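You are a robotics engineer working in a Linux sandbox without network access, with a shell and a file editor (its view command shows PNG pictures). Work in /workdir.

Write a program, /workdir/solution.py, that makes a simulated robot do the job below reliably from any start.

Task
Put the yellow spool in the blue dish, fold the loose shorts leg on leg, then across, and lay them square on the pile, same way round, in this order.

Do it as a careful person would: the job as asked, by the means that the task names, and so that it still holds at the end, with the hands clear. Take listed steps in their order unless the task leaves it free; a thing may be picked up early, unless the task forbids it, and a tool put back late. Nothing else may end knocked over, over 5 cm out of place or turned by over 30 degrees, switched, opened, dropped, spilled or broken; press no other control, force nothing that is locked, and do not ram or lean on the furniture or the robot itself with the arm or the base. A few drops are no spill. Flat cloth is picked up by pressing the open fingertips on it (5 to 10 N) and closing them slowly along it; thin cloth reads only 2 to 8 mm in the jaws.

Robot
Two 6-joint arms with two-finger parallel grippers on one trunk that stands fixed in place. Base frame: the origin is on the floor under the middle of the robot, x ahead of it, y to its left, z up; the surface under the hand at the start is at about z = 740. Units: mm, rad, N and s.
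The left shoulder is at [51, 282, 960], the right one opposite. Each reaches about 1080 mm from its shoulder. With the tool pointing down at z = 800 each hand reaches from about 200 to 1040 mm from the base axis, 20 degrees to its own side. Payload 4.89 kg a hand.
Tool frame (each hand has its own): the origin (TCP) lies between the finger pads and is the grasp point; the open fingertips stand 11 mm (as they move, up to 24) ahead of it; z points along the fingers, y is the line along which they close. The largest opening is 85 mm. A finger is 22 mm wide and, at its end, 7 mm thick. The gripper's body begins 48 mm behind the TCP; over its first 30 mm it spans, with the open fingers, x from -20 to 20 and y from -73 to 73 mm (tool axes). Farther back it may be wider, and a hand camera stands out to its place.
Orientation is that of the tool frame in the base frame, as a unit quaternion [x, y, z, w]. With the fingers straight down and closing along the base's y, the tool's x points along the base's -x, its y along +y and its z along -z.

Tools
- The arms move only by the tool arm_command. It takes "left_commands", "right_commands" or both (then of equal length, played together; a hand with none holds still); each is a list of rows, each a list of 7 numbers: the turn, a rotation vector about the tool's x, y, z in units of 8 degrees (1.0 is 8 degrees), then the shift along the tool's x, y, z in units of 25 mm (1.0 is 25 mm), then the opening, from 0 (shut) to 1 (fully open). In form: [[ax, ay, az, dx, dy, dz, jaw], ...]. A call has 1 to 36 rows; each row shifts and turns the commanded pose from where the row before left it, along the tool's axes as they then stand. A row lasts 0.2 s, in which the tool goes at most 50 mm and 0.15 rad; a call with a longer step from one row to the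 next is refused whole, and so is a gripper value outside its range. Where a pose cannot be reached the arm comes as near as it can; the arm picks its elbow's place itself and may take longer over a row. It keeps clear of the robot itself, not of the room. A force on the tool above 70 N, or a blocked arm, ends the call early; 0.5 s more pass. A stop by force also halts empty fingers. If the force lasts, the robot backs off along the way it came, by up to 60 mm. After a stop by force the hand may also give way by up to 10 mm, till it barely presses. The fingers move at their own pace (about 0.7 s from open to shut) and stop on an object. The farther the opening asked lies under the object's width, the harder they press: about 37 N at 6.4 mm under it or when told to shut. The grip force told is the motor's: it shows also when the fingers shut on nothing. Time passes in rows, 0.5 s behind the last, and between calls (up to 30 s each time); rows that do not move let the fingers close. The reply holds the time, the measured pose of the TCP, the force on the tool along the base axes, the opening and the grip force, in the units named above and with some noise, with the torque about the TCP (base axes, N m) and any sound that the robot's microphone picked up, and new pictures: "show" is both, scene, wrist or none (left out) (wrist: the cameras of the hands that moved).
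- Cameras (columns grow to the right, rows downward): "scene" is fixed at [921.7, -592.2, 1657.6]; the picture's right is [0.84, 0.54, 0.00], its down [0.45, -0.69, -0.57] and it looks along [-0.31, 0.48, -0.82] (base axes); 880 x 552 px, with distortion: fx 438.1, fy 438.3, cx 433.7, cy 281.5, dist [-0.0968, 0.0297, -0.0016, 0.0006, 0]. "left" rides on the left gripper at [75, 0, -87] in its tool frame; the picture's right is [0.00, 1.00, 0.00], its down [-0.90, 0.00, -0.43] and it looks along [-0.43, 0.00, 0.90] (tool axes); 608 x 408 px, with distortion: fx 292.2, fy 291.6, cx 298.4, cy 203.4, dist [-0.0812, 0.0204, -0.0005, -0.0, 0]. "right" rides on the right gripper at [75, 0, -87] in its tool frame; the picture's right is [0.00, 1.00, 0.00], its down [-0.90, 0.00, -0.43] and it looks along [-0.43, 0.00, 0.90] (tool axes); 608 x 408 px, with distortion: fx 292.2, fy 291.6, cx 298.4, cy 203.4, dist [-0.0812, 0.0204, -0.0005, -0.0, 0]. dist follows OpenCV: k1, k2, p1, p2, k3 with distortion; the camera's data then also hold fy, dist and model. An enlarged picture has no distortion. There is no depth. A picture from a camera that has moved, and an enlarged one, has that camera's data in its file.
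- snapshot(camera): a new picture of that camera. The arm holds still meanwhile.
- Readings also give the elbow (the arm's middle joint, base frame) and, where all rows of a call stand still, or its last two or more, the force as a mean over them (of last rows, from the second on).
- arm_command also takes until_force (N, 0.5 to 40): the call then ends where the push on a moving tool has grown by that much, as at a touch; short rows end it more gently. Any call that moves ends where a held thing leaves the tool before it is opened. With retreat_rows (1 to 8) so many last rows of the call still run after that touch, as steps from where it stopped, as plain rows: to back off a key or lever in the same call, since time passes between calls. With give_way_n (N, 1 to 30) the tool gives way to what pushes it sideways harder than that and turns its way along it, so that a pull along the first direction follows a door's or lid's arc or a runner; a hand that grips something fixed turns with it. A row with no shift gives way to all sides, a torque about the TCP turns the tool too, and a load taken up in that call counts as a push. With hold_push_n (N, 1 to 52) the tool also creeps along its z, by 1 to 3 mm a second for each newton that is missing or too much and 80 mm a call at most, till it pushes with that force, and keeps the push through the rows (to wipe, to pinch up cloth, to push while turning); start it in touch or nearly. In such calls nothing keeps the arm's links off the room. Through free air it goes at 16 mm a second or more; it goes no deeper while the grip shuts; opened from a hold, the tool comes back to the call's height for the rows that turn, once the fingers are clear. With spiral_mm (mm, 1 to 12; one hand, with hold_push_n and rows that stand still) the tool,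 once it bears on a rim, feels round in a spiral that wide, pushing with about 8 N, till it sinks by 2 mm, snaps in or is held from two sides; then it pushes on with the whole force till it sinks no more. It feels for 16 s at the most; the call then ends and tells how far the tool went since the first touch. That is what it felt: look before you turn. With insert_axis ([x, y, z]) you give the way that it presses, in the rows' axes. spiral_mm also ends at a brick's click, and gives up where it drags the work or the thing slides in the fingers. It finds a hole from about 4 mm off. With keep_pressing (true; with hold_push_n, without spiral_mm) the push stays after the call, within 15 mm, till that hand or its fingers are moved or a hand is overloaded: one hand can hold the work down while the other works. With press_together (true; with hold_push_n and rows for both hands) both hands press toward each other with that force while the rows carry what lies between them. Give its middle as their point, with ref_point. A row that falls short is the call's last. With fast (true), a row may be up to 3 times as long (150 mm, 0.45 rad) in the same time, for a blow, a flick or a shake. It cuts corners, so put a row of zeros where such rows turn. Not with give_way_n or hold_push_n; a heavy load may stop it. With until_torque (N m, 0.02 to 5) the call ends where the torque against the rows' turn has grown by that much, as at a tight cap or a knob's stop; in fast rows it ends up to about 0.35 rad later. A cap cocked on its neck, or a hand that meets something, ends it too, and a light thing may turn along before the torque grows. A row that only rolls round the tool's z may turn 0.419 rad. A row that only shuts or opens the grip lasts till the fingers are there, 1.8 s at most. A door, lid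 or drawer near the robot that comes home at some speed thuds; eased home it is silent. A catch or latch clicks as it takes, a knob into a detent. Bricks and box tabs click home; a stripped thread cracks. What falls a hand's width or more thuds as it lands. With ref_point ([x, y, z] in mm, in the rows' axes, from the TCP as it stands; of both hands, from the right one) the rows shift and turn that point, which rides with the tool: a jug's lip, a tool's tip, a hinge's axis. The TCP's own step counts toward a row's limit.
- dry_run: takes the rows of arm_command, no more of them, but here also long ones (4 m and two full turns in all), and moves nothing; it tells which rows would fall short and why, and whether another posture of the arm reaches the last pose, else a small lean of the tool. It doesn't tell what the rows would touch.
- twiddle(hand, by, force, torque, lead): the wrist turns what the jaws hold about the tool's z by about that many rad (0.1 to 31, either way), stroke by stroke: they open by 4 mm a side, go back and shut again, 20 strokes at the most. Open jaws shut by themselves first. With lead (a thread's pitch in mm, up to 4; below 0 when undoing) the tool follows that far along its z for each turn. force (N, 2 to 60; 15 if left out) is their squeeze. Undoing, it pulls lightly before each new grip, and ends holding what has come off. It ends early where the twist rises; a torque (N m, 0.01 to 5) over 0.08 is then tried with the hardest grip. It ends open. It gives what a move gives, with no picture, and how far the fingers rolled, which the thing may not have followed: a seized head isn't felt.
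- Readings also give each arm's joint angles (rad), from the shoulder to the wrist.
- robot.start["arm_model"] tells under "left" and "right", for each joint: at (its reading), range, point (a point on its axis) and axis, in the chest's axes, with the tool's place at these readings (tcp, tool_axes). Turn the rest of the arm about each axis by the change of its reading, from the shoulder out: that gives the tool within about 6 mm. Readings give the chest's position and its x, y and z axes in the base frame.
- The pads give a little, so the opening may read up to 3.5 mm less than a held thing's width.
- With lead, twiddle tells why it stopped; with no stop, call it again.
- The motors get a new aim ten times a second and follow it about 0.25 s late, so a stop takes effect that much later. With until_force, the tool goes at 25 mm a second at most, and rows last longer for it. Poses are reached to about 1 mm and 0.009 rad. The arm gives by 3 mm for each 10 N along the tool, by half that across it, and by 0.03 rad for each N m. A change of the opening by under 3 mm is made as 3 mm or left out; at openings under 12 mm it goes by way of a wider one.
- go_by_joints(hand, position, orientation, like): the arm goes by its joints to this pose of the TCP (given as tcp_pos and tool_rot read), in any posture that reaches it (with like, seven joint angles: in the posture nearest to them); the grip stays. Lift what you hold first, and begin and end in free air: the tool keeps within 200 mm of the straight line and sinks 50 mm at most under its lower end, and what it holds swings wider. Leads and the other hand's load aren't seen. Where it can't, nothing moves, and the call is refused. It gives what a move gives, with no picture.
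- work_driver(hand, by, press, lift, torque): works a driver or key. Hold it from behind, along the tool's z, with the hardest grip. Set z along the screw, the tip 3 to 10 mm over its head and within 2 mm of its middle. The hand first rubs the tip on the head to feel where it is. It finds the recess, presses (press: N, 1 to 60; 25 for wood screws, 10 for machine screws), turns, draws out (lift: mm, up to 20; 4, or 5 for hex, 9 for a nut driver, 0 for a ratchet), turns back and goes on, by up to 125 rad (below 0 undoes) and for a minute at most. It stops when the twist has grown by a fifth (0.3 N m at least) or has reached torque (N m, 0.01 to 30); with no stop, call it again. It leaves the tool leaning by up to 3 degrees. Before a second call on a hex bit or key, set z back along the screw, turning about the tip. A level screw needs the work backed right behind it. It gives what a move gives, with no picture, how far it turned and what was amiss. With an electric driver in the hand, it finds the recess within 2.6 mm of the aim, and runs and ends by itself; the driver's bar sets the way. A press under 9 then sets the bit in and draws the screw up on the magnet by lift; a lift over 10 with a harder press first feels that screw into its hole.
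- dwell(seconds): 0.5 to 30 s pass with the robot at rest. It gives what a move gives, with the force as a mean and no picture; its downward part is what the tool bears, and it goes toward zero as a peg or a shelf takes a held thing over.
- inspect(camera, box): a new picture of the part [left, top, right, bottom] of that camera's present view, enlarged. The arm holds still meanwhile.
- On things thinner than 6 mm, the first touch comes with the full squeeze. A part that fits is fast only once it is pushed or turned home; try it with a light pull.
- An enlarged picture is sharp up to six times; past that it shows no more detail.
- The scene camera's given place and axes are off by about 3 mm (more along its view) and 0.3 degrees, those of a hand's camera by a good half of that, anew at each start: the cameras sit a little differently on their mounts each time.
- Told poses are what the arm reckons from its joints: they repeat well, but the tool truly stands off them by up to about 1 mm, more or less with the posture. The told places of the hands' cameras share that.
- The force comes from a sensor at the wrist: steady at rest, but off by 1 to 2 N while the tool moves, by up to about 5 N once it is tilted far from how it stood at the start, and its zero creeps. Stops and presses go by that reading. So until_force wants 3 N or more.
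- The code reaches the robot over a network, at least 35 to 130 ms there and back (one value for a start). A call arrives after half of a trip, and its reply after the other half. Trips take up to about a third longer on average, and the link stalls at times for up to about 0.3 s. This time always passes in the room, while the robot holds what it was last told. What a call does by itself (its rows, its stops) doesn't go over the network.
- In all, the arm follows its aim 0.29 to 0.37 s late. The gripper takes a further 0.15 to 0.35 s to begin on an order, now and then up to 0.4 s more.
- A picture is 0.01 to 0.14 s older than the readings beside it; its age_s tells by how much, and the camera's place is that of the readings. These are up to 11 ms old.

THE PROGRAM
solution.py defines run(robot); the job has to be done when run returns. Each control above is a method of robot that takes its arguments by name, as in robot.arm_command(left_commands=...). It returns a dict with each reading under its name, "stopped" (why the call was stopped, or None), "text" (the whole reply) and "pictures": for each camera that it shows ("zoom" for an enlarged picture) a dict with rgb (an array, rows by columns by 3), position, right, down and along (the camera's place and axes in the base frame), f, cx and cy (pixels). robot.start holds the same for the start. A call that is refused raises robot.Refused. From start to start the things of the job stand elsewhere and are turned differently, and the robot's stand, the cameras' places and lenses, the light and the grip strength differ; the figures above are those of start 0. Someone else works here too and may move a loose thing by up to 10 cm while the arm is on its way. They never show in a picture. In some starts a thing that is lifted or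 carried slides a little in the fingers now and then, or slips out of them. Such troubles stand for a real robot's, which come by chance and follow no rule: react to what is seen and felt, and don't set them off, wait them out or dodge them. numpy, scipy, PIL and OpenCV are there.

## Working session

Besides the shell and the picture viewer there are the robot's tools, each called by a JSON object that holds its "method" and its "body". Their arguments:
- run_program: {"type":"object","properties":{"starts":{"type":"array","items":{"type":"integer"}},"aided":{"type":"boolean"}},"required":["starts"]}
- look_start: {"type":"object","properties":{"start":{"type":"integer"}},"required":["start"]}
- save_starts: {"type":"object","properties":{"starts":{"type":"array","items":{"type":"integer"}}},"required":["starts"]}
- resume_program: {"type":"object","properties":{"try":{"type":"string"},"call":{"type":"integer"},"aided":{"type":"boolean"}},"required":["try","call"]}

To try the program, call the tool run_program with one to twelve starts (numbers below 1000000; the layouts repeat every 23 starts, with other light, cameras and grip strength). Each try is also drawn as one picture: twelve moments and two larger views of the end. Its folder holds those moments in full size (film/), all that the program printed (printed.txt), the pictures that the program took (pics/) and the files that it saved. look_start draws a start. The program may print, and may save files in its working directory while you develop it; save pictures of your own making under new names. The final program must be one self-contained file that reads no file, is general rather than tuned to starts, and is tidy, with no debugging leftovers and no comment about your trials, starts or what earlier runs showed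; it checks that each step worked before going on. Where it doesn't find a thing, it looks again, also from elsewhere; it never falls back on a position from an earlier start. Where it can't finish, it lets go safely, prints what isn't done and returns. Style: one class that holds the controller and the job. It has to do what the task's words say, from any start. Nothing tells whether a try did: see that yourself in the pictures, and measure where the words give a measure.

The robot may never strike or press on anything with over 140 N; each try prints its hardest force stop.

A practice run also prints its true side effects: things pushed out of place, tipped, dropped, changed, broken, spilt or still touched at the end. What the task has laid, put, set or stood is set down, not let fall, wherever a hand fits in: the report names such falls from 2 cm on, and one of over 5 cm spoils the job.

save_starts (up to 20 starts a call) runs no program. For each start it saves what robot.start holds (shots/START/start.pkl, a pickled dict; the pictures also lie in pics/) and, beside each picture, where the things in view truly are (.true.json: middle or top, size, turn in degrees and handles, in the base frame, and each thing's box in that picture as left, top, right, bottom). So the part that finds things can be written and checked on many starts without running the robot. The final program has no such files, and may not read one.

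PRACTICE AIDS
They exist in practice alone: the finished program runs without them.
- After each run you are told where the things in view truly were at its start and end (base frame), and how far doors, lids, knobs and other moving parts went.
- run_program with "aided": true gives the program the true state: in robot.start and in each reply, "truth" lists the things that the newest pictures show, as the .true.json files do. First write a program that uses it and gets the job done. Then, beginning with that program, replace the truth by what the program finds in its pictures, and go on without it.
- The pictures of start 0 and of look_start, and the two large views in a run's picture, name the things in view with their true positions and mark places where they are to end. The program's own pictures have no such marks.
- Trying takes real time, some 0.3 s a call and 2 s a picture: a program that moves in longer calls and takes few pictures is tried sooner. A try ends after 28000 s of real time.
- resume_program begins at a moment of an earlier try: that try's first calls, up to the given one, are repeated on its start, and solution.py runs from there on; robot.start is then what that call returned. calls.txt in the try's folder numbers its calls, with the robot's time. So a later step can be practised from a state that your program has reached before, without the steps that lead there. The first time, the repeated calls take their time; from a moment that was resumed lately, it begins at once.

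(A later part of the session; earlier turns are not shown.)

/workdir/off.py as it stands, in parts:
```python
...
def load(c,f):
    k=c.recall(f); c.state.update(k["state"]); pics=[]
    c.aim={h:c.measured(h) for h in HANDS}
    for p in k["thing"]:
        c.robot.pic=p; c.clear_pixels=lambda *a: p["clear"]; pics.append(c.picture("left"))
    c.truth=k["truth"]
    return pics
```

```bash
cd /workdir && sed -n 760,1050p job.py
```

```text
            cost = self.clutter(ends[:, None] + placed(footprint, (0, 0), angle)) + bias(ends, angle)
            for h in HANDS:
                last = ends + SIDE[h] * span / 2 * left_of(ahead)
                first = last - run * ahead
                cost += (np.maximum(self.reach(h, last) - 900, 0) / 60) ** 2 + 100 * (self.reach(h, last) > 1030)
                cost += (np.maximum(self.reach(h, first) - 950, 0) / 30) ** 2 + (np.maximum(first[:, 0] - self.wall + 70, 0) / 30) ** 2
                cost += 100 * ((last[:, 0] > self.wall - 70) | (self.reach(h, last) < 335)) + (np.maximum(290 - first[:, 0], 0) / 30) ** 2
            plans += [(cost[i], ends[i], angle) for i in np.argsort(cost)[:6]]
        return [plan[1:] for plan in sorted(plans, key=lambda plan: plan[0])]

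    def lay_legs(self, poses, end, angle, span, run, drop, lean=0.0):
        """The legs that lift the cloth from these grips till it hangs, and those that lay it down to end here,
        with the fingertips leaning back over it."""
        (left, _), (right, _) = poses["left"], poses["right"]
        line, held, ahead = heading(left - right), dist(left, right), direction(angle)
        swing, middle = wrap(angle + 90 - line), (left + right)[:2] / 2
        start, sway = end - run * ahead, abs(ahead[1]) * span / 2
        start = start + (np.clip(start[0], 295 + sway, min(self.wall - 60, 1020) - sway) - start[0]) * ahead

        def pair(place, height, width, share=1.0, lean=0.0):
            leg = {}
            for h in HANDS:
                p, yaw = at(place + SIDE[h] * width / 2 * direction(line + share * swing), TABLE_TOP + height), yaw_of(poses[h][1]) + share * swing
                leg[h] = (p, tool(yaw, lean, heading(start - end))) if lean else self.reach_for(h, p, yaw)
            return leg

        low = max(left[2], right[2]) - TABLE_TOP
        lift = [{"step": BRISK, **pair(middle + share * (start - middle), low + rise * (drop + 30 - low), min(held, span), share)}
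                for share, rise in ((0.3, 0.25), (0.65, 0.65), (1.0, 1.0))]
        down = [{"step": 38, **pair(start + share * (end - start), height, span, 1.0, lean * share)}
                for share, height in ((0.5, 0.47 * drop + 20), (0.93, 50 + lean / 5), (1.0, 28 + lean / 5))]
        return lift + [{"rows": 2}], down

    def stretch(self, most):
        """Draws the hands apart till the cloth between them is taut."""
        line = self.pos("left") - self.pos("right")
        gain = (most - np.linalg.norm(line)) / 2
        if gain > 4:
            wide = {h: self.reach_for(h, self.pos(h) + SIDE[h] * gain * unit(line), yaw_of(self.aim[h][1])) for h in HANDS}
            self.move({"step": 10, **wide}, until_force=4)
        self.expect_cloth(HANDS)
        return dist(self.pos("left"), self.pos("right"))

    # ---------------------------------------------------------------- spreading the shorts

    def shake_out(self, cloth, known=None):
        """Works from any grip to two far corners, by taking the lowest one in turn, and lays the shorts by those.
        A corner that is known to be a true one saves the first turn."""
        self.travel({"right": self.rest_pose("right")})
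        if cloth.sum() * CELL ** 2 < 60000:
            depth = distance_to(~cloth)
            p = at(GRID[depth > 0.8 * depth.max()].mean(0), TABLE_TOP + 75)
            self.travel({"left": self.reach_for("left", p + 100 * UP, 0, 1.0)})
            self.move({"left": (p,), "step": 25}, {"left": (None, None, 0.0)})
            self.move({"step": 30, **self.raised(["left"], 60)})
            self.expect_cloth(["left"])
        else:
            rim = outline(cloth)
            tips = sorted(corners_of(rim), key=lambda c: -c[1] - dist(rim[c[0]], self.shorts_at) / 4 if known is None else dist(rim[c[0]], known))
            self.pinch_corner("left", [(rim[i], inward) for i, _, inward in tips])
        if known is None:
            self.take_tail("right", self.trail("left", 570, 190, 660, 400))
            self.move({"left": (None, None, 0.7), **self.raised(["right"], 40)}, self.raised(HANDS, 60))
        holder = "left" if self.holds("left") else "right"
        self.take_tail(OTHER[holder], self.trail(holder, 680, 340, 560, 440))
        self.lay_by_far_corners()

    def lay(self, end, angle, span, run, drop, taut):
        """Lifts what both hands hold, draws it taut, to the given width at most, and lays it down."""
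        self.move(*self.lay_legs(self.aim, end, angle, span, run, drop)[0])
        span = min(self.stretch(taut) - 8, taut - 90 if run < 0 else taut)
        self.note("lay", end, angle, "span", span)  #DEV
        self.move(*self.lay_legs(self.aim, end, angle, span, run, drop)[1])
        self.shorts_at = end - 0.4 * run * direction(angle)
        return span

    def far_corner_lay(self, poses):
        """Where to lay the shorts by two far corners, toward the robot, from these grips; None if the arms can't."""
        footprint = np.array(list(itertools.product(np.linspace(-10, 450, 6), np.linspace(-290, 290, 7))))
        for end, angle in self.lay_plans(580, -560, footprint, lambda ends, angle: ((ends[:, 1] - 80) / 80) ** 2 + (angle / 12) ** 2)[:15]:
            if self.feasible(sum(self.lay_legs(poses, end, angle, 580, -560, 480), []), poses):
                return end, angle
        return None

    def lay_by_far_corners(self):
        plan = self.far_corner_lay(self.aim)
        if plan is None:
            raise RuntimeError("no room to lay the shorts")
        self.lay(*plan, 580, -560, 480, 680)
        self.release(HANDS)

    def lay_by_hems(self, cloth, hems):
        """Lifts the shorts by the corners nearest to these two places and lays them out, which shows the waist."""
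        rim, options = outline(cloth), []
        tips = [min(corners_of(rim), key=lambda corner: dist(rim[corner[0]], hem)) for hem in hems]
        for pair in (tips, tips[::-1]):
            choices = [self.grips(h, rim[i] + 22 * inward, heading(inward) + 90, 0.5)[:20] for h, (i, _, inward) in zip(HANDS, pair)]
            swing = abs(wrap(heading(rim[pair[0][0]] - rim[pair[1][0]]) - 90))
            options += [(cost + swing / 30, poses) for cost, poses in itertools.islice(self.pairs(*choices), 6)]
        for _, poses in sorted(options, key=lambda option: option[0]):
            if self.far_corner_lay(poses):
                self.pinch(poses)
                self.lay_by_far_corners()
                return True
        return False

    def lay_by_waist(self, cloth, ends):
        """Lifts the shorts by the waist's corners, if they lie on the robot's side of it, and lays them out for folding."""
        along = unit(ends[1] - ends[0])
        if along[1] < 0.3:
            return False
        inside, spots = distance_to(~cloth), {}
        for h, end in zip(HANDS, ends[::-1]):
            wish = end - SIDE[h] * 20 * along + 14 * left_of(along)
            near = GRID[(inside >= 13) & (np.abs(GRID - wish).max(2) < 70)]
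            spots[h] = near[np.linalg.norm(near - wish, axis=1).argmin()]
        footprint = placed(covering(SPREAD), (15, 0), 180)
        plans = self.lay_plans(290, 540, footprint, lambda ends, angle: ((ends[:, 1] - 100) / 150) ** 2 + (angle / 15) ** 2
                               + (np.maximum(ends[:, 0] - 800, 0) / 70) ** 2)
        foldable = (plan for plan in plans if not self.P['classic'] or all(self.halving(plan[0] + shift, plan[1] + 180) for shift in ((35, 15), (-5, -15))))
        for end, angle in itertools.islice(foldable, 4):
            for _, poses in itertools.islice(self.grip_pairs(spots, heading(along), 1.0), 5):
                if self.feasible(sum(self.lay_legs(poses, end, angle, 280, 540, 470), []), poses):
                    self.pinch(poses)
                    self.lay(end, angle, 275, 540, 470, 345)
                    line = unit(self.pos("left") - self.pos("right"))
                    self.move({"rows": 3, **{h: (self.pos(h) + SIDE[h] * 18 * line, None, 46 / FULL_GAP) for h in HANDS}}, {"rows": 3})
                    self.move({"step": 25, **self.raised(HANDS, 75)})
                    return True
        return False

    def put_down(self):
        """Lays down whatever cloth is still held, in the free part of the table, and opens the hands."""
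        self.aim = {h: self.measured(h) for h in HANDS}
        holders = [h for h in HANDS if self.holds(h)]
        for h in HANDS:
            if h not in holders or h != holders[0]:
                self.move({h: (None, None, 0.6)}, {h: self.reach_for(h, at(self.pos(h), max(self.pos(h)[2], TABLE_TOP + 120)), yaw_of(self.aim[h][1]))})
                self.travel({h: self.rest_pose(h)})
        for h in holders[:1]:
            spots = self.spots()
            ring = np.array([230 * direction(angle) for angle in range(0, 360, 30)])
            spot = spots[np.argmin(self.clutter(spots[:, None] + ring) + (np.linalg.norm(spots - (self.table[0, 0] + 280, 120), axis=1) / 100) ** 2)]
            if self.pos(h)[2] > TABLE_TOP + 120:
                self.move({h: self.reach_for(h, at(spot, self.pos(h)[2]))}, {h: self.reach_for(h, at(spot, TABLE_TOP + 90))})
                self.shorts_at = spot
            self.release([h])

    def spread_once(self, view, cloth, after_waist):
        """One move toward flat shorts. Returns whether it was the lay by the waist."""
        edges = self.edges(view, cloth)
        origin, angle, misfit = self.fit(SPREAD, cloth)
        waists = [edge["ends"] for edge in edges if edge["kind"] == "waist"]
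        hems = [edge["ends"][0 if edge["hem_first"] else 1] for edge in edges if edge["kind"] == "seam"]
        self.note("edges", [(e["kind"], round(e["score"], 2), np.round(e["ends"]).tolist(), e["info"]) for e in edges])  #DEV
        if waists and not after_waist and self.lay_by_waist(cloth, waists[0]):
            return True
        if misfit < 90:
            hems = placed(OUTER_SEAM[-1] * [(1, 1), (1, -1)], origin, angle)
        elif hems:
            rim = outline(cloth)
            hems = [hems[0], rim[np.linalg.norm(rim - hems[0], axis=1).argmax()]]
        if len(hems) < 2 or not self.lay_by_hems(cloth, hems):
            self.shake_out(cloth)
        return False

    # ---------------------------------------------------------------- folding

    @staticmethod
    def width_at(cloth, origin, angle, s):
        """The outermost places of the cloth on the line across the garment at this distance from its origin."""
        line = placed([(s, t) for t in np.arange(-330, 330, 1.0)], origin, angle)
        return line[sample(cloth, line)][[0, -1]]

    def halving(self, origin, angle, cloth=None):
        """The grips and legs that lay one leg on the other for shorts spread like this, or None if the arms can't."""
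        across, ways = left_of(direction(angle)), []
        for s in (30.0, LENGTH - 32):
            half = np.interp(s, *OUTER_SEAM.T)
            edge, goal = placed([(s, -half), (s, half)], origin, angle) if cloth is None else self.width_at(cloth, origin, angle, s)
            ways.append((edge + self.P["inset"] * across, goal - self.P["short"] * across))
        for order in (ways, ways[::-1]):
            ways_of = dict(zip(HANDS, order))
            landings = {h: self.grips(h, ways_of[h][1], heading(across), rest=self.P["land"], onward=self.P["wipe"] * across) for h in HANDS}
            for _, poses in itertools.islice(self.grip_pairs({h: ways_of[h][0] for h in HANDS}, heading(across)), 10):
                fitting = [[grip for grip in landings[h] if grip[1][1][:, 1] @ poses[h][1][:, 1] > 0] for h in HANDS]
                for _, ends in itertools.islice(self.pairs(*fitting), 2):
                    legs = [{"step": 32, **{h: self.on_arc(poses[h], ends[h], share, rise) for h in HANDS}}
                            for share, rise in ((0.08, 0.4), (0.25, 0.8), (0.5, 1.0), (0.75, 0.75), (0.93, 0.28), (1.0, 0.0))]
                    if self.feasible(legs, poses):
                        return poses, legs
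        return None

    def on_arc(self, start, end, share, rise):
        spin = Rotation.from_matrix(start[1].T @ end[1]).as_rotvec()
        return (start[0] + share * (end[0] - start[0]) + rise * self.P["arc"] * dist(start[0], end[0]) * UP,
                start[1] @ Rotation.from_rotvec(share * spin).as_matrix())

    def fold_leg_on_leg(self, plan, origin, angle):
        poses, legs = plan
        across = at(left_of(direction(angle)), 0)
        self.note("halving", {h: (np.round(p), round(yaw_of(r)), round(math.degrees(math.acos(min(1, -r[2, 2]))))) for h, (p, r) in poses.items()})  #DEV
        self.pinch(poses, self.P["open"])
        self.peek("pinched")  #DEV
        self.move(*legs, {"rows": 1})
        self.peek("carried")  #DEV
        self.expect_cloth(HANDS)
        self.move({"rows": 3, **{h: (self.pos(h) + 12 * across, None, 30 / FULL_GAP) for h in HANDS}}, {"rows": 2},
                  {"step": 12, **{h: (self.pos(h) + self.P["wipe"] * across,) for h in HANDS}})
        self.move({"step": 25, **self.raised(HANDS, 70)})
        self.shorts_at = placed((230, 120), origin, angle)

    def fold_hanging(self, spots, closing, openings, drop, footprint, bias, angles):
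        """Lifts the shorts at two spots on a fold's line, so that both sides hang, and lays them down doubled."""
        span, run = dist(*spots.values()), -drop - 40
        for lean, (end, angle) in itertools.product(self.P["leans"], self.lay_plans(span, run, footprint, bias, angles)[:8]):
            for _, poses in itertools.islice(self.grip_pairs(spots, closing), 4):
                if self.feasible(sum(self.lay_legs(poses, end, angle, span, run, drop, lean), []), poses):
                    self.note("fold_hanging", end, angle, lean, {h: (np.round(p), round(yaw_of(r)), round(math.degrees(math.acos(min(1, -r[2, 2]))))) for h, (p, r) in poses.items()})  #DEV
                    self.pinch(poses, openings)
                    self.peek("pinched")  #DEV
                    lift, down = self.lay_legs(self.aim, end, angle, span, run, drop, lean)
                    self.move(*lift)
                    self.peek("hung")  #DEV
                    self.move(*down)
                    self.expect_cloth(HANDS)
                    self.release(HANDS, max(map(self.gap, HANDS)) + 18)
                    self.shorts_at = placed(footprint.mean(0), end, angle)
                    return
        raise RuntimeError("no room to fold the shorts")

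    def halve_hanging(self, cloth, origin, angle):
        across, bridge = left_of(direction(angle)), placed((265, 0), origin, angle)
        for s in np.arange(290, self.P["bridge"], 5.0):
            line = placed([(s, t) for t in np.arange(-90, 90, 1.0)], origin, angle)
            bare = line[~sample(cloth, line)]
            if len(bare) > self.P["slit"]:
                break
            if len(bare):
                bridge, slit = bare.mean(0), len(bare)
        waist = self.width_at(cloth, origin, angle, 25).mean(0)
        span = dist(waist, bridge)
        self.note("bridge", span + 25)  #DEV
        footprint = (covering(HALVED) * (-1, 1) + (span / 2 + 25, 0))[:, ::-1]
        self.fold_hanging({"left": waist, "right": bridge}, heading(across), (46, 46 if span < 250 else min(85, slit + 40)), 280, footprint,
                          lambda ends, angle: (np.linalg.norm(ends - (620, 140), axis=1) / 120) ** 2 + ((angle + 75) / 15) ** 2, range(-90, -44, 5))

    def fold_across(self, cloth, origin, angle):
        across = left_of(direction(angle))
        ends = self.width_at(cloth, origin, angle, self.P["fold"])
        self.fold_hanging({"left": ends[0] + 28 * across, "right": ends[1] - 34 * across}, angle, self.P["open2"], 290, covering(FOLDED) + (0, 125),
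                          lambda ends, angle: (np.linalg.norm(ends - (520, 0), axis=1) / 120) ** 2 + (angle / 15) ** 2, range(-30, 31, 5))

    def measure_pile(self):
        pics = self.look_from({"right": GRID[self.pile].mean(0)}, 500)
        view = self.chart(pics, PILE_HEIGHT)
        pile = max(blobs(self.cloth_in(view), 15000), key=lambda part: (part & self.pile).sum())
        self.target = self.fit(FOLDED, pile)[:2]
        self.keep("pile", pics); self.show("pile", view, pile, lines=[placed(FOLDED, *self.target)])  #DEV

    def lay_on_pile(self, cloth, origin, angle):
        """Takes the folded shorts by the middle of the cross fold, lets them hang and lays them on the pile."""
        h, middle = "right", -125.0
        ahead = direction(angle)
        line = placed([(u, middle) for u in np.arange(-60, 100, 1.0)], origin, angle)
        spot = line[sample(cloth, line)][0] + self.P["inset3"] * ahead
        goal, final = placed((self.P["place"], middle), *self.target), direction(self.target[1])
        top = TABLE_TOP + PILE_HEIGHT
        self.travel({"left": self.rest_pose("left")})
        for most, (_, (p, rot), _) in itertools.product(self.P["leans"], self.grips(h, spot, angle, rest=8)[:6]):
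            yaw = yaw_of(rot) + wrap(self.target[1] - angle)
            start = self.reach_for(h, at(goal + 310 * final, top + 285), yaw)
            legs = [{h: (at(spot + 60 * ahead, TABLE_TOP + 170), rot), "step": 35}, {h: (at(spot + 130 * ahead, top + 320),), "step": 35},
                    {h: start, "step": 35}, {"rows": 3}]
            down = [{h: (at(goal + u * final, top + height), tool(yaw, lean, self.target[1])), "step": 30}
                    for u, height, lean in ((160, 150, 0.8 * most), (25, 52, most), (0, 35, most))]
            if self.feasible(legs + down, {**self.aim, h: (p, rot)}):
                self.note("transfer", np.round(p), round(yaw_of(rot)), goal, most)  #DEV
                self.pinch({h: (p, rot)}, self.P["open3"])
                self.move(*legs)
                self.peek("hung")  #DEV
                self.move(*down)
                self.expect_cloth([h])
                self.release([h], self.gap(h) + 18)
                return
        raise RuntimeError("the pile is out of reach")

    P = dict(inset=7, short=12, land=12, arc=0.32, open=38, wipe=45, fold=272, open2=55, inset3=10, open3=46, place=0, leans=(32, 20, 10, 0, -10), bridge=430, slit=52, classic=True)
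```

```bash
cd /workdir && cat dev.py && cat solution.py && cat off.py && cat v/t.py && cat v/dry.py && cat crop.py && cat res.sh
```

```text
import time, pickle, os, json
from job import *
import job
np.set_printoptions(precision=1, suppress=True, linewidth=250)
class DevMixin:
    def model(self):
        return self.robot.start.get("arm_model") or pickle.load(open("/workdir/shots/0/start.pkl","rb"))["arm_model"]
    t0 = time.time(); count = 0; cap = 4200; calls = 0; truth = None
    def note(self, *a):
        with open("log.txt", "a") as f: print(f"[{time.time()-self.t0:5.0f} {self.state['clock']:6.1f}]", *a, file=f)
    def log_move(self, commands, options, miss):
        if time.time() - self.t0 > self.cap: raise TimeoutError
        r = self.state; hs = [k[:-9] for k in commands]
        self.note(" cmd", len(next(iter(commands.values()))), options or "", " ".join(f"{h[0].upper()}{np.round(self.measured(h)[0]).astype(int).tolist()} g{self.gap(h)} F{r[h+'_wrist_force']}" for h in hs), f"miss {miss:.0f}", r["stopped"] or "",
                  " | ".join(l for l in r["text"].split("\n") if l.split(":")[0] not in r and not l.startswith("pic") and l.strip())[:300])
    def true_cloth(self):
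        for t in self.truth or []:
            if t["name"].startswith("loose"): return t
    def show(self, name, view, mask=None, marks=(), lines=()):
        im = np.clip(view["tint"]*np.float32([200,185,160])*1.15, 0, 255).astype(np.uint8); im[~view["seen"]] = (40,0,40)
        im = np.ascontiguousarray(im[..., ::-1])
        if mask is not None:
            cs,_ = cv2.findContours(mask.astype(np.uint8), cv2.RETR_LIST, cv2.CHAIN_APPROX_NONE); cv2.drawContours(im, cs, -1, (0,160,0), 1)
        for m in marks:
            c = cell(m); cv2.drawMarker(im, (int(c[1]), int(c[0])), (0,255,255), cv2.MARKER_CROSS, 12, 1)
        for l in lines:
            cv2.polylines(im, [np.int32(np.round(cell(l)[:, ::-1]))], True, (0,0,255), 1)
        t = self.true_cloth()
        if t and "own_corners" in t:
            for p, col in zip(t["own_corners"]+[t["neck"]], [(0,0,255),(0,128,255),(255,255,0),(255,0,0),(255,0,255)]):
                c = cell(p); cv2.circle(im, (int(c[1]), int(c[0])), 4, col, -1)
            self.note("truth", name, t["own_corners"], t["neck"], t["lies_open"], t["top_z"])
        self.count += 1
        if self.table is not None:
            a, b = np.maximum(cell(self.table[0]-40).astype(int),0), cell(self.table[1]+40).astype(int); im = im[a[0]:b[0], a[1]:b[1]]
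        cv2.imwrite(f"m_{self.count:02d}_{name}.png", im[::-1, ::-1])
    def keep(self, name, pics):
        self.count += 1
        pickle.dump({"thing": [{k: v for k, v in p.items() if k not in ("tint", "warmth")} for p in pics], "truth": self.truth, "mem": {k: getattr(self, k, None) for k in MEM},
                     "state": {k:v for k,v in self.state.items() if k!="pictures"}}, open(f"k_{self.count:02d}_{name}.pkl","wb"))
        self.note("kept", self.count, name)
    def peek(self, name):
        for cam in ("scene",) + tuple(h for h in HANDS if self.jaw[h] == 0):
            r = self.robot.snapshot(camera=cam); self.count += 1
            cv2.imwrite(f"p_{self.count:02d}_{name}_{cam}.jpg", r["pictures"][cam]["rgb"][..., ::-1])
    def snap(self, name, cam="left"):
        r = self.robot.snapshot(camera=cam); self.count += 1
        cv2.imwrite(f"p_{self.count:02d}_{name}_{cam}.jpg", r["pictures"][cam]["rgb"][..., ::-1])
    def eye(self, h, eye, target):
        eye = np.array(eye, float); ray = unit(np.array(target, float) - eye); side = unit(np.cross(ray, UP)) * -1
        rot = np.column_stack([np.cross(side, ray), side, ray]) @ turn([0, 1, 0], 10)
        if rot[2, 0] < 0: rot = np.column_stack([np.cross(-side, ray), -side, ray]) @ turn([0, 1, 0], 10)
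        return eye - rot @ CAMERA_AT, rot, 1.0
    def recall(self, f):
        k = pickle.load(open(f, "rb"))
        for n, v in k.get("mem", {"table": k.get("table")}).items(): setattr(self, n, v)
        if self.table is not None: self.wall = self.table[1, 0] - 15
        if self.pile is not None and self.dish is not None: self.mark_obstacles()
        return k
MEM = ("table", "dish", "pile", "shorts_at", "target")
class Dev(DevMixin, Job):
    def look_fit(self, shape, **k):
        view, cloth = self.look_at_shorts(**k); f = self.fit(shape, cloth)
        self.note("fit", f, "area", cloth.sum() * 4); self.show("fit", view, cloth, lines=[placed(shape, *f[:2])])
        return view, cloth, f
    def spread(self, rounds=5):
        after = False
        for i in range(rounds):
            try:
                view, cloth, (o, a, m) = self.look_fit(SPREAD)
                if m < 45 and not self.P["classic"]: return cloth, o, a
                if m < 45:
                    plan = self.halving(o, a, cloth)
                    if plan: return plan, o, a
                    self.note("not foldable")
                after = self.spread_once(view, cloth, after)
            except RuntimeError as e:
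                self.note("ERROR", e); after = False; self.put_down()
    def finish(self, stage=0):
        if stage <= 0: (self.fold_leg_on_leg if self.P['classic'] else self.halve_hanging)(*self.spread())
        if stage <= 1:
            view, cloth, (o, a, m) = self.look_fit(HALVED, height=520); self.fold_across(cloth, o, a)
        view, cloth, (o, a, m) = self.look_fit(FOLDED, height=480); self.lay_on_pile(cloth, o, a)
        pics = self.look_from({"right": GRID[self.pile].mean(0)}, 500); self.keep("end", pics)
        v = self.chart(pics, PILE_HEIGHT + 15); self.show("end", v, lines=[placed(FOLDED, *self.target)])

    def leaned(self, h, tip, rot, least=0, limit=0.992):
        for lean in range(least, 90, 4):
            new = turn(at(direction(self.outward(h, tip) - 90), 0), lean) @ rot
            if self.posture(h, tip - 20 * new[:, 2], new, limit) is not None:
                return tip - 20 * new[:, 2], new
        return None
    def slant_legs(self, rots, ends, A, phi, top, back=25, lead=0.0, extra=0):
        e = direction(A + phi); first = placed((262, 0), ends["origin"], A) @ e
        def pose(c, lift=0.0):
            leg = {"step": 30}
            for h in HANDS:
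                hang = max(c - ends[h] @ e, 0.0); free = min(1.0, hang / 120)
                tip = at(ends[h] + e * hang * (1 - lead * min(1, (first - c) / 120)), TABLE_TOP + top + 17 * (1 - free) + hang + lift)
                rot = turn(at(direction(A - 90), 0), back * (1 - free)) @ turn(UP, phi * free) @ turn(at(direction(A), 0), -min(phi, 28 if h == "left" else 15) * free) @ rots[h]
                leg[h] = self.leaned(h, tip, rot, int(extra * (1 - free)) if h == "left" else 0)
            return leg
        last = min(ends[h] @ e for h in HANDS)
        return [pose(first, 45), {"rows": 3}], [pose(c) for c in np.linspace(first, last, 7)]
import sys, os, glob
sys.path.insert(0, "/workdir")
from off import *
def run(robot):
    j = Dev(robot)
    q = open("/workdir/queue.txt").read().strip().split("\n"); open("/workdir/queue.txt", "w").write("\n".join(q[1:])); V = eval(q[0]); j.note(V)
    n = int(os.getcwd().split("start")[-1].split("_")[0])
    f = f"/workdir/runs/010_start{n}/k_34_look.pkl"
    c = offline(); pics = load(c, f); cloth = c.loose_cloth(c.chart(pics)); o, a, _ = c.fit(FOLDED, cloth); j.recall(f)
    O, A = j.target; A += 2; vs = {"left": V.get("vl", -22), "right": V.get("vr", -232)}; spots = {}
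    for h in HANDS:
        line = placed([(u, vs[h]) for u in np.arange(-60, 100, 1.0)], o, a); spots[h] = line[sample(cloth, line)][0] + V.get("inset", 26) * direction(a)
    ends = {h: placed((V.get("u", 5), vs[h]), O, A) for h in HANDS}; ends["origin"] = O
    def pose(h, lean, flip):
        rot = tool(a - 90 + flip, lean, a - 90); return at(spots[h], TABLE_TOP + 14 + 11 * abs(math.sin(math.radians(lean)))) - 20 * rot[:, 2], rot
    for fl, fr in ((0, 180), (0, 0)):
        poses = {"left": pose("left", V.get("ll", 32), fl), "right": pose("right", V.get("rl", -20), fr)}
        up, down = j.slant_legs({h: turn(UP, A - a) @ poses[h][1] for h in HANDS}, ends, A, V["phi"], 32, V.get("back", 20), V.get("lead", 0), V.get("extra", 0))
        lift = [{"step": 40, **{h: (poses[h][0] + at(u * direction(a), z - 35), poses[h][1]) for h in HANDS}} for u, z in ((60, 150), (130, 350))]
        if j.feasible(lift + up + down, poses): break
    else: raise RuntimeError("infeasible")
    j.note({h: (yaw_of(poses[h][1]), math.degrees(math.acos(-poses[h][1][2, 2])), math.degrees(math.acos(-down[-1][h][1][2, 2]))) for h in HANDS})
    j.pinch(poses, V.get("open", 75))
    j.move(*lift); j.snap("hung", "scene"); j.move(*up); j.snap("tilted", "scene"); j.snap("tilted", "right"); j.move(*down[:3]); j.snap("a", "scene"); j.move(*down[3:5]); j.snap("b", "scene"); j.move(*down[5:]); j.snap("c", "scene")
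    j.release(HANDS, max(map(j.gap, HANDS)) + 25); j.travel({"left": j.rest_pose("left")})
    pics = j.look_from({"right": GRID[j.pile].mean(0)}, 450); j.shorts_at = GRID[j.pile].mean(0); j.keep("laid", pics)
from dev import *
import glob
class _R:
    def snapshot(self, camera): return {"pictures": {camera: self.pic}}
def offline(cls=Dev):
    r=_R(); r.start=pickle.load(open("/workdir/shots/0/start.pkl","rb")); c=cls(r); c.note=lambda *a: None; return c
def load(c,f):
    k=c.recall(f); c.state.update(k["state"]); pics=[]
    c.aim={h:c.measured(h) for h in HANDS}
    for p in k["thing"]:
        c.robot.pic=p; c.clear_pixels=lambda *a: p["clear"]; pics.append(c.picture("left"))
    c.truth=k["truth"]
    return pics
import sys; sys.path.insert(0,"/workdir")
from off import *
class F(Dev):
    def move(self,*legs,**o):
        if not self.feasible(legs): print("   INFEASIBLE move", sys._getframe(1).f_code.co_name, [{h:(np.round(v[0]) if v and v[0] is not None else None) for h,v in l.items() if h in HANDS} for l in legs])
        for h,t in self.tracks(legs).items(): self.aim[h]=t[-1][:2]; self.jaw[h]=t[-1][2]
    def expect_cloth(self,h): pass
    def show(self,*a,**k): pass
    def keep(self,*a,**k): pass
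    def peek(self,*a,**k): pass
    def gap(self,h): return 10
    def stretch(self,m): return m-50
    def take_tail(self,h,way): self.pinch_corner(h,[(self.pos(OTHER[h])[:2]-450*way,way)])
    def lay(self,end,angle,*a): self.last=(end,angle); return super().lay(end,angle,*a)
    def up(self): self.travel({x:self.view_pose(x,(650,SIDE[x]*200+100),660) for x in HANDS})
F.P['classic']=False
for d in sorted(glob.glob("/workdir/runs/006*")):
    c=offline(F); pics=load(c,d+"/k_02_start.pkl"); c.look_from=lambda *a: pics; t=time.time()
    c.survey(); c.dish=c.search(c.spot_dish,pics,"dish"); c.mark_obstacles()
    if c.table[1,0]-c.table[0,0]<720: c.table[0,0]=200
    tb=c.table; pl=c.pile; sa=c.shorts_at; di=c.dish; pics=load(c,d+"/k_03_pile.pkl"); c.table=tb; c.pile=pl; c.dish=di; c.shorts_at=sa; tr=[x for x in c.truth if x["name"].startswith("folded")][0]; c.measure_pile()
    print(d[-8:],c.table.tolist(),"pile",placed(c.target[0]-tr["centre"][:2],(0,0),-tr["yaw"]-90),round(wrap(c.target[1]-tr["yaw"]-90),1)); c.note=lambda *a: print("    ",*a) if a[0]!="trail" else None
    m=filled(c.shorts_at+np.array([110*direction(a) for a in range(0,360,30)]))
    try:
        c.shake_out(m); e,a=c.last; c.up()
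        m=filled(placed([(0,-310),(400,-178),(400,178),(0,310)],e,a))
        print("     hems", c.lay_by_hems(m,placed([(0,-310),(460,300)],e,a))); e,a=c.last; c.up(); m=filled(placed([(0,-310),(400,-178),(400,178),(0,310)],e,a))
        assert c.lay_by_waist(m,placed([(400,-178),(400,178)],e,a)); e,a=c.last; o=e+15*direction(a); a+=180; c.up()
        c.halve_hanging(filled(placed(SPREAD,o,a)),o,a); c.up(); a=195; o=c.shorts_at-placed((230,120),(0,0),a)
        c.fold_across(filled(placed(HALVED,o,a)),o,a); c.up(); o=c.shorts_at+(-130,125)
        c.lay_on_pile(filled(placed(FOLDED,o,0)),o,0)
    except (RuntimeError,AssertionError,TypeError) as e: print("   ERR",repr(e))
    print("  t",round(time.time()-t,1))
import sys,os; sys.path.insert(0,"/workdir")
from off import *
import dev, off
class F(Dev):
    def move(self,*legs,**o):
        if not self.feasible(legs): print("   INFEASIBLE move", sys._getframe(1).f_code.co_name,sys._getframe(1).f_lineno, [{h:(np.round(v[0]) if v and v[0] is not None else None) for h,v in l.items() if h in HANDS} for l in legs])
        for h,t in self.tracks(legs).items(): self.aim[h]=t[-1][:2]; self.jaw[h]=t[-1][2]
    def expect_cloth(self,h): pass
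    show=keep=peek=snap=lambda *a,**k: None
    def note(self,*a): print(*a)
    def gap(self,h): return 10
    def picture(self,h): return None
r=off._R(); r.start=pickle.load(open("/workdir/shots/0/start.pkl","rb")); q=open("/workdir/queue.txt").read()
g={}; exec(open("/workdir/solution.py").read().replace("Dev(robot)","F(robot)").replace('os.getcwd()',repr("start"+sys.argv[1])),g); g["F"]=F
try:
    for _ in q.strip().split("\n"): g["run"](r)
finally: open("/workdir/queue.txt","w").write(q)
import sys, glob, cv2, numpy as np
# rows of top views, one row per run, cropped to the work zone
out, pat, w = sys.argv[1], sys.argv[2], int(sys.argv[3]); rows = []
for d in sys.argv[4:]:
    ims = []
    for f in sorted(glob.glob(d + "/m_*.png")):
        if not any(p in f.split("/")[-1] for p in pat.split(",")): continue
        im = cv2.imread(f); im = im[:, :600]; im = cv2.copyMakeBorder(im, 0, max(0, 420 - im.shape[0]), 0, 0, cv2.BORDER_CONSTANT)[:420]
        im = cv2.resize(im, (w, int(w * 0.7)), interpolation=cv2.INTER_AREA)
        cv2.putText(im, d.split("start")[-1] + " " + f.split("/")[-1][2:-4], (3, 14), 0, 0.45, (0, 255, 255), 1); ims.append(im)
    n = 1920 // w
    for i in range(0, len(ims), n): rows.append(np.hstack(ims[i:i + n]))
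W = max(r.shape[1] for r in rows)
cv2.imwrite(out, np.vstack([cv2.copyMakeBorder(r, 0, 0, 0, W - r.shape[1], cv2.BORDER_CONSTANT) for r in rows]))
a=""; for d in "$@"; do for k in $d/k_*.pkl; do b=$(basename $k .pkl); python3 zoom.py $d/p_${b:2}.jpg 220 440 "$k$AT"; python3 -c "
import cv2;f='$d/p_${b:2}.jpg';i=cv2.imread(f);cv2.imwrite(f,cv2.copyMakeBorder(i,0,0,108,108,0))"; done; a="$a $d/p_*"; done; set -f; python3 peeks.py v/s.jpg ${H:-320} $a
```

```bash
cd /workdir && python3 -c "
import json
L=json.load(open('v/layouts.json'))
print(type(L))
for k,v in (L.items() if isinstance(L,dict) else enumerate(L)): print(k,v)
"; cat zoom.py peeks.py v/dbg.py; ls runs; ls shots | head -30; ls runs/006_start2 runs/010_start0
```

```text
<class 'dict'>
0 {'origin': [442.39723223908766, -487.44372902260915], 'angle': 6.0, 'dish': [848.0, -370.0], 'dish_yaw': -90.0, 'table': [[348.0, -946.0], [1106.0, 648.0]]}
1 {'origin': [286.20816816332535, -423.5649508081734], 'angle': 8.0, 'dish': [698.0, -320.0], 'dish_yaw': -90.0, 'table': [[346.0, -898.0], [954.0, 698.0]]}
2 {'origin': [574.9440288007609, -523.7050572449208], 'angle': -23.0, 'dish': [535.0, -300.0], 'dish_yaw': 5.0, 'table': [[256.0, -998.0], [1006.0, 600.0]]}
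3 {'origin': [283.37876266183844, -411.23021019659507], 'angle': 12.0, 'dish': [698.0, -320.0], 'dish_yaw': -90.0, 'table': [[254.0, -900.0], [948.0, 694.0]]}
4 {'origin': [542.3124000851514, -435.4156412684772], 'angle': 16.0, 'dish': [848.0, -270.0], 'dish_yaw': -90.0, 'table': [[350.0, -850.0], [1108.0, 742.0]]}
5 {'origin': [407.28035408848166, -443.9860612112132], 'angle': 7.0, 'dish': [798.0, -420.0], 'dish_yaw': -90.0, 'table': None}
6 {'origin': [420.03803117442476, -499.05727164648397], 'angle': -6.0, 'dish': [798.0, -420.0], 'dish_yaw': -90.0, 'table': [[344.0, -1002.0], [1054.0, 598.0]]}
7 {'origin': [456.4109316164206, -583.7346005202903], 'angle': -1.0, 'dish': [898.0, -620.0], 'dish_yaw': -90.0, 'table': [[392.0, -1198.0], [1152.0, 404.0]]}
8 {'origin': [508.55815779355214, -400.93872866137406], 'angle': 5.0, 'dish': [588.0, -161.0], 'dish_yaw': -179.0, 'table': [[296.0, -946.0], [1054.0, 652.0]]}
9 {'origin': [488.4109316164206, -349.73460052029026], 'angle': -1.0, 'dish': [898.0, -320.0], 'dish_yaw': -90.0, 'table': None}
10 {'origin': [326.18130567152537, -640.1796122587364], 'angle': 9.0, 'dish': [748.0, -570.0], 'dish_yaw': -90.0, 'table': [[252.0, -1154.0], [1004.0, 446.0]]}
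11 {'origin': [535.7973732165727, -469.15328017944904], 'angle': -21.0, 'dish': [748.0, -370.0], 'dish_yaw': -90.0, 'table': None}
12 {'origin': [278.4109316164206, -384.73460052029026], 'angle': -1.0, 'dish': [698.0, -370.0], 'dish_yaw': -90.0, 'table': [[256.0, -948.0], [952.0, 648.0]]}
13 {'origin': [427.28035408848166, -355.9860612112132], 'angle': 7.0, 'dish': [848.0, -370.0], 'dish_yaw': -90.0, 'table': None}
14 {'origin': [512.3415978263832, -469.10159835663626], 'angle': -8.0, 'dish': [848.0, -370.0], 'dish_yaw': -90.0, 'table': None}
15 {'origin': [344.77998469577017, -473.33342656295963], 'angle': -10.0, 'dish': [698.0, -420.0], 'dish_yaw': -90.0, 'table': None}
16 {'origin': [451.67255418149205, -238.05629323906456], 'angle': -7.0, 'dish': [848.0, -270.0], 'dish_yaw': -90.0, 'table': None}
17 {'origin': [694.034559554999, -400.377717176632], 'angle': -14.0, 'dish': [731.0, -117.0], 'dish_yaw': 172.0, 'table': [[446.0, -950.0], [1202.0, 646.0]]}
18 {'origin': [274.37876266183844, -462.23021019659507], 'angle': 12.0, 'dish': [698.0, -470.0], 'dish_yaw': -90.0, 'table': None}
19 {'origin': [465.4388313064105, -456.10392406148765], 'angle': -5.0, 'dish': [798.0, -370.0], 'dish_yaw': -90.0, 'table': [[296.0, -948.0], [1054.0, 648.0]]}
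20 {'origin': [509.73990375712, -239.81452690900608], 'angle': -19.0, 'dish': [848.0, -270.0], 'dish_yaw': -90.0, 'table': None}
21 {'origin': [310.55815779355214, -380.93872866137406], 'angle': 5.0, 'dish': [698.0, -370.0], 'dish_yaw': -90.0, 'table': [[252.0, -952.0], [954.0, 650.0]]}
22 {'origin': [583.861032708741, -528.5116226303562], 'angle': -2.0, 'dish': [848.0, -420.0], 'dish_yaw': -90.0, 'table': [[346.0, -998.0], [1106.0, 600.0]]}
import sys; sys.path.insert(0,"/workdir")
from off import *
c=offline(); ims=[]; out,half,px=sys.argv[1],float(sys.argv[2]),int(sys.argv[3])
for f in sys.argv[4:]:
    f,*ctr=f.split("@"); pics=load(c,glob.glob(f)[0]); mid=np.array([float(x) for x in ctr[0].split(",")]) if ctr else np.r_[c.shorts_at,746]
    g=np.linspace(half,-half,px); P=np.dstack([*np.meshgrid(mid[0]+g,mid[1]+g,indexing="ij"),np.full((px,px),mid[2])])
    im=np.zeros((px,px,3),np.float32); best=np.full((px,px),np.inf)
    for p in pics:
        u,v,d=(a.astype(np.float32) for a in project(p,P)); cost=np.hypot(1.5*np.linalg.norm(P[...,:2]-p["position"][:2],axis=2),p["position"][2]-740)
        use=(cv2.remap(p["clear"].astype(np.uint8),u,v,0)>0)&(cost<best); wood=np.median((p["rgb"]/np.maximum(p["tint"],1e-3)).reshape(-1,3),axis=0)
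        im[use]=(cv2.remap(p["rgb"].astype(np.float32),u,v,cv2.INTER_CUBIC)/wood)[use]; best[use]=cost[use]
    im=np.ascontiguousarray((np.clip(im*[1.0,.92,.8],0,1)**0.7*255).astype(np.uint8)[...,::-1]); t=c.true_cloth()
    if t and "own_corners" in t:
        for q,col in zip(t["own_corners"]+[t["neck"]],[(0,0,255),(0,128,255),(255,255,0),(255,0,0),(255,0,255)]):
            o=(half-(np.array(q[:2])-mid[:2]))/(2*half)*px; cv2.circle(im,(int(o[1]),int(o[0])),3,col,-1); cv2.putText(im,str(int(q[2]-740)),(int(o[1])+4,int(o[0])),0,0.45,col,1)
    cv2.putText(im,f[5:-4],(3,14),0,0.45,(255,0,0),1); ims.append(im)
n=max(1,1920//px); ims+=[np.zeros_like(ims[0])]*(-len(ims)%min(n,len(ims)))
cv2.imwrite(out,np.vstack([np.hstack(ims[i:i+n]) for i in range(0,len(ims),n)]))
import sys,glob,cv2,numpy as np
out,h=sys.argv[1],int(sys.argv[2]); ims=[]
for pat in sys.argv[3:]:
    for f in sorted(glob.glob(pat)):
        im=cv2.imread(f)
        if "scene" in f: im=im[200:552,90:615]
        im=cv2.resize(im,(int(h*1.49),h),interpolation=cv2.INTER_AREA); im=(255*(im/255.)**0.75).astype(np.uint8); cv2.putText(im,f[5:-4].replace("start",""),(3,14),0,0.45,(255,0,0),1); ims.append(im)
n=1920//ims[0].shape[1]; ims+=[np.zeros_like(ims[0])]*(-len(ims)%min(n,len(ims)))
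cv2.imwrite(out,np.vstack([np.hstack(ims[i:i+n]) for i in range(0,len(ims),n)]))
import sys,os; sys.path.insert(0,"/workdir")
from off import *
c=offline(); j=c; L=json.load(open("/workdir/v/layouts.json")); c.wall=2000
for n,l in L.items():
  A=l["angle"]; O=placed((4,13),l["origin"],A); vs={"left":-20,"right":-245}
  ends = {h: placed((5, vs[h]), O, A) for h in HANDS}; ends["origin"] = O; res=None
  for phi in range(0,61,5):
    best=[]
    for back,rback,side,yr in itertools.product((25,0),(25,0,-20),(0,-20,-35,15),(-90,90)):
      up,down=j.slant_legs({"left":-90+A,"right":yr+A},ends,A,phi,32,back,0,side,rback); cl=[]
      for leg in up[:1]+down:
        b=[None if leg[h] is None else j.posture(h,*leg[h]) for h in HANDS]
        cl.append(-999 if any(x is None for x in b) else round((np.linalg.norm(b[0][:,None]-b[1],axis=2)-LINK_RADII[:,None]-LINK_RADII).min()))
        if cl[-1]==-999: break
      best.append((min(cl),back,rback,side,yr,cl))
    if max(best)[0]>-999: res=phi,sorted(best)[::-1][:2]; break
  print(n,round(dist(ends["left"],c.arms["left"]["base"][:2])),res)
003_start0
004_start0
005_start0
005_start1
005_start4
005_start6
006_start1
006_start10
006_start12
006_start17
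006_start19
006_start2
006_start21
006_start22
006_start3
006_start6
006_start7
006_start8
007_start0
008_start7
009_start0
009_start1
009_start17
009_start4
009_start7
009_start8
010_start0
010_start1
010_start10
010_start6
010_start7
010_start8
011_start1
012_start0
013_start1
014_start1
015_start1
016_start1
017_start1
018_start1
019_start0
020_start0
021_start0
022_start0
023_start0
0
1
10
11
12
13
14
15
16
17
18
19
2
20
21
22
3
4
5
6
7
8
9
runs/006_start2:
calls.txt
film
film.png
k_02_start.pkl
k_03_pile.pkl
k_04_spool.pkl
k_05_dish.pkl
k_06_placed.pkl
log.txt
m_01_start.png
pics
printed.txt
solution.py

runs/010_start0:
calls.txt
film
film.png
k_04_pile.pkl
k_06_look.pkl
k_09_tail.pkl
k_11_tail.pkl
k_13_look.pkl
k_16_look.pkl
k_25_look.pkl
k_34_look.pkl
k_39_end.pkl
log.txt
m_01_survey.png
m_02_survey.png
m_03_survey.png
m_05_pile.png
m_07_look.png
m_08_fit.png
m_10_tail.png
m_12_tail.png
m_14_look.png
m_15_fit.png
m_17_look.png
m_18_fit.png
m_26_look.png
m_27_fit.png
m_35_look.png
m_36_fit.png
m_40_end.png
p_19_pinched_scene.jpg
p_20_pinched_left.jpg
p_21_pinched_right.jpg
p_22_carried_scene.jpg
p_23_carried_left.jpg
p_24_carried_right.jpg
p_28_pinched_scene.jpg
p_29_pinched_left.jpg
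p_30_pinched_right.jpg
p_31_hung_scene.jpg
p_32_hung_left.jpg
p_33_hung_right.jpg
p_37_hung_scene.jpg
p_38_hung_right.jpg
pics
printed.txt
solution.py
```

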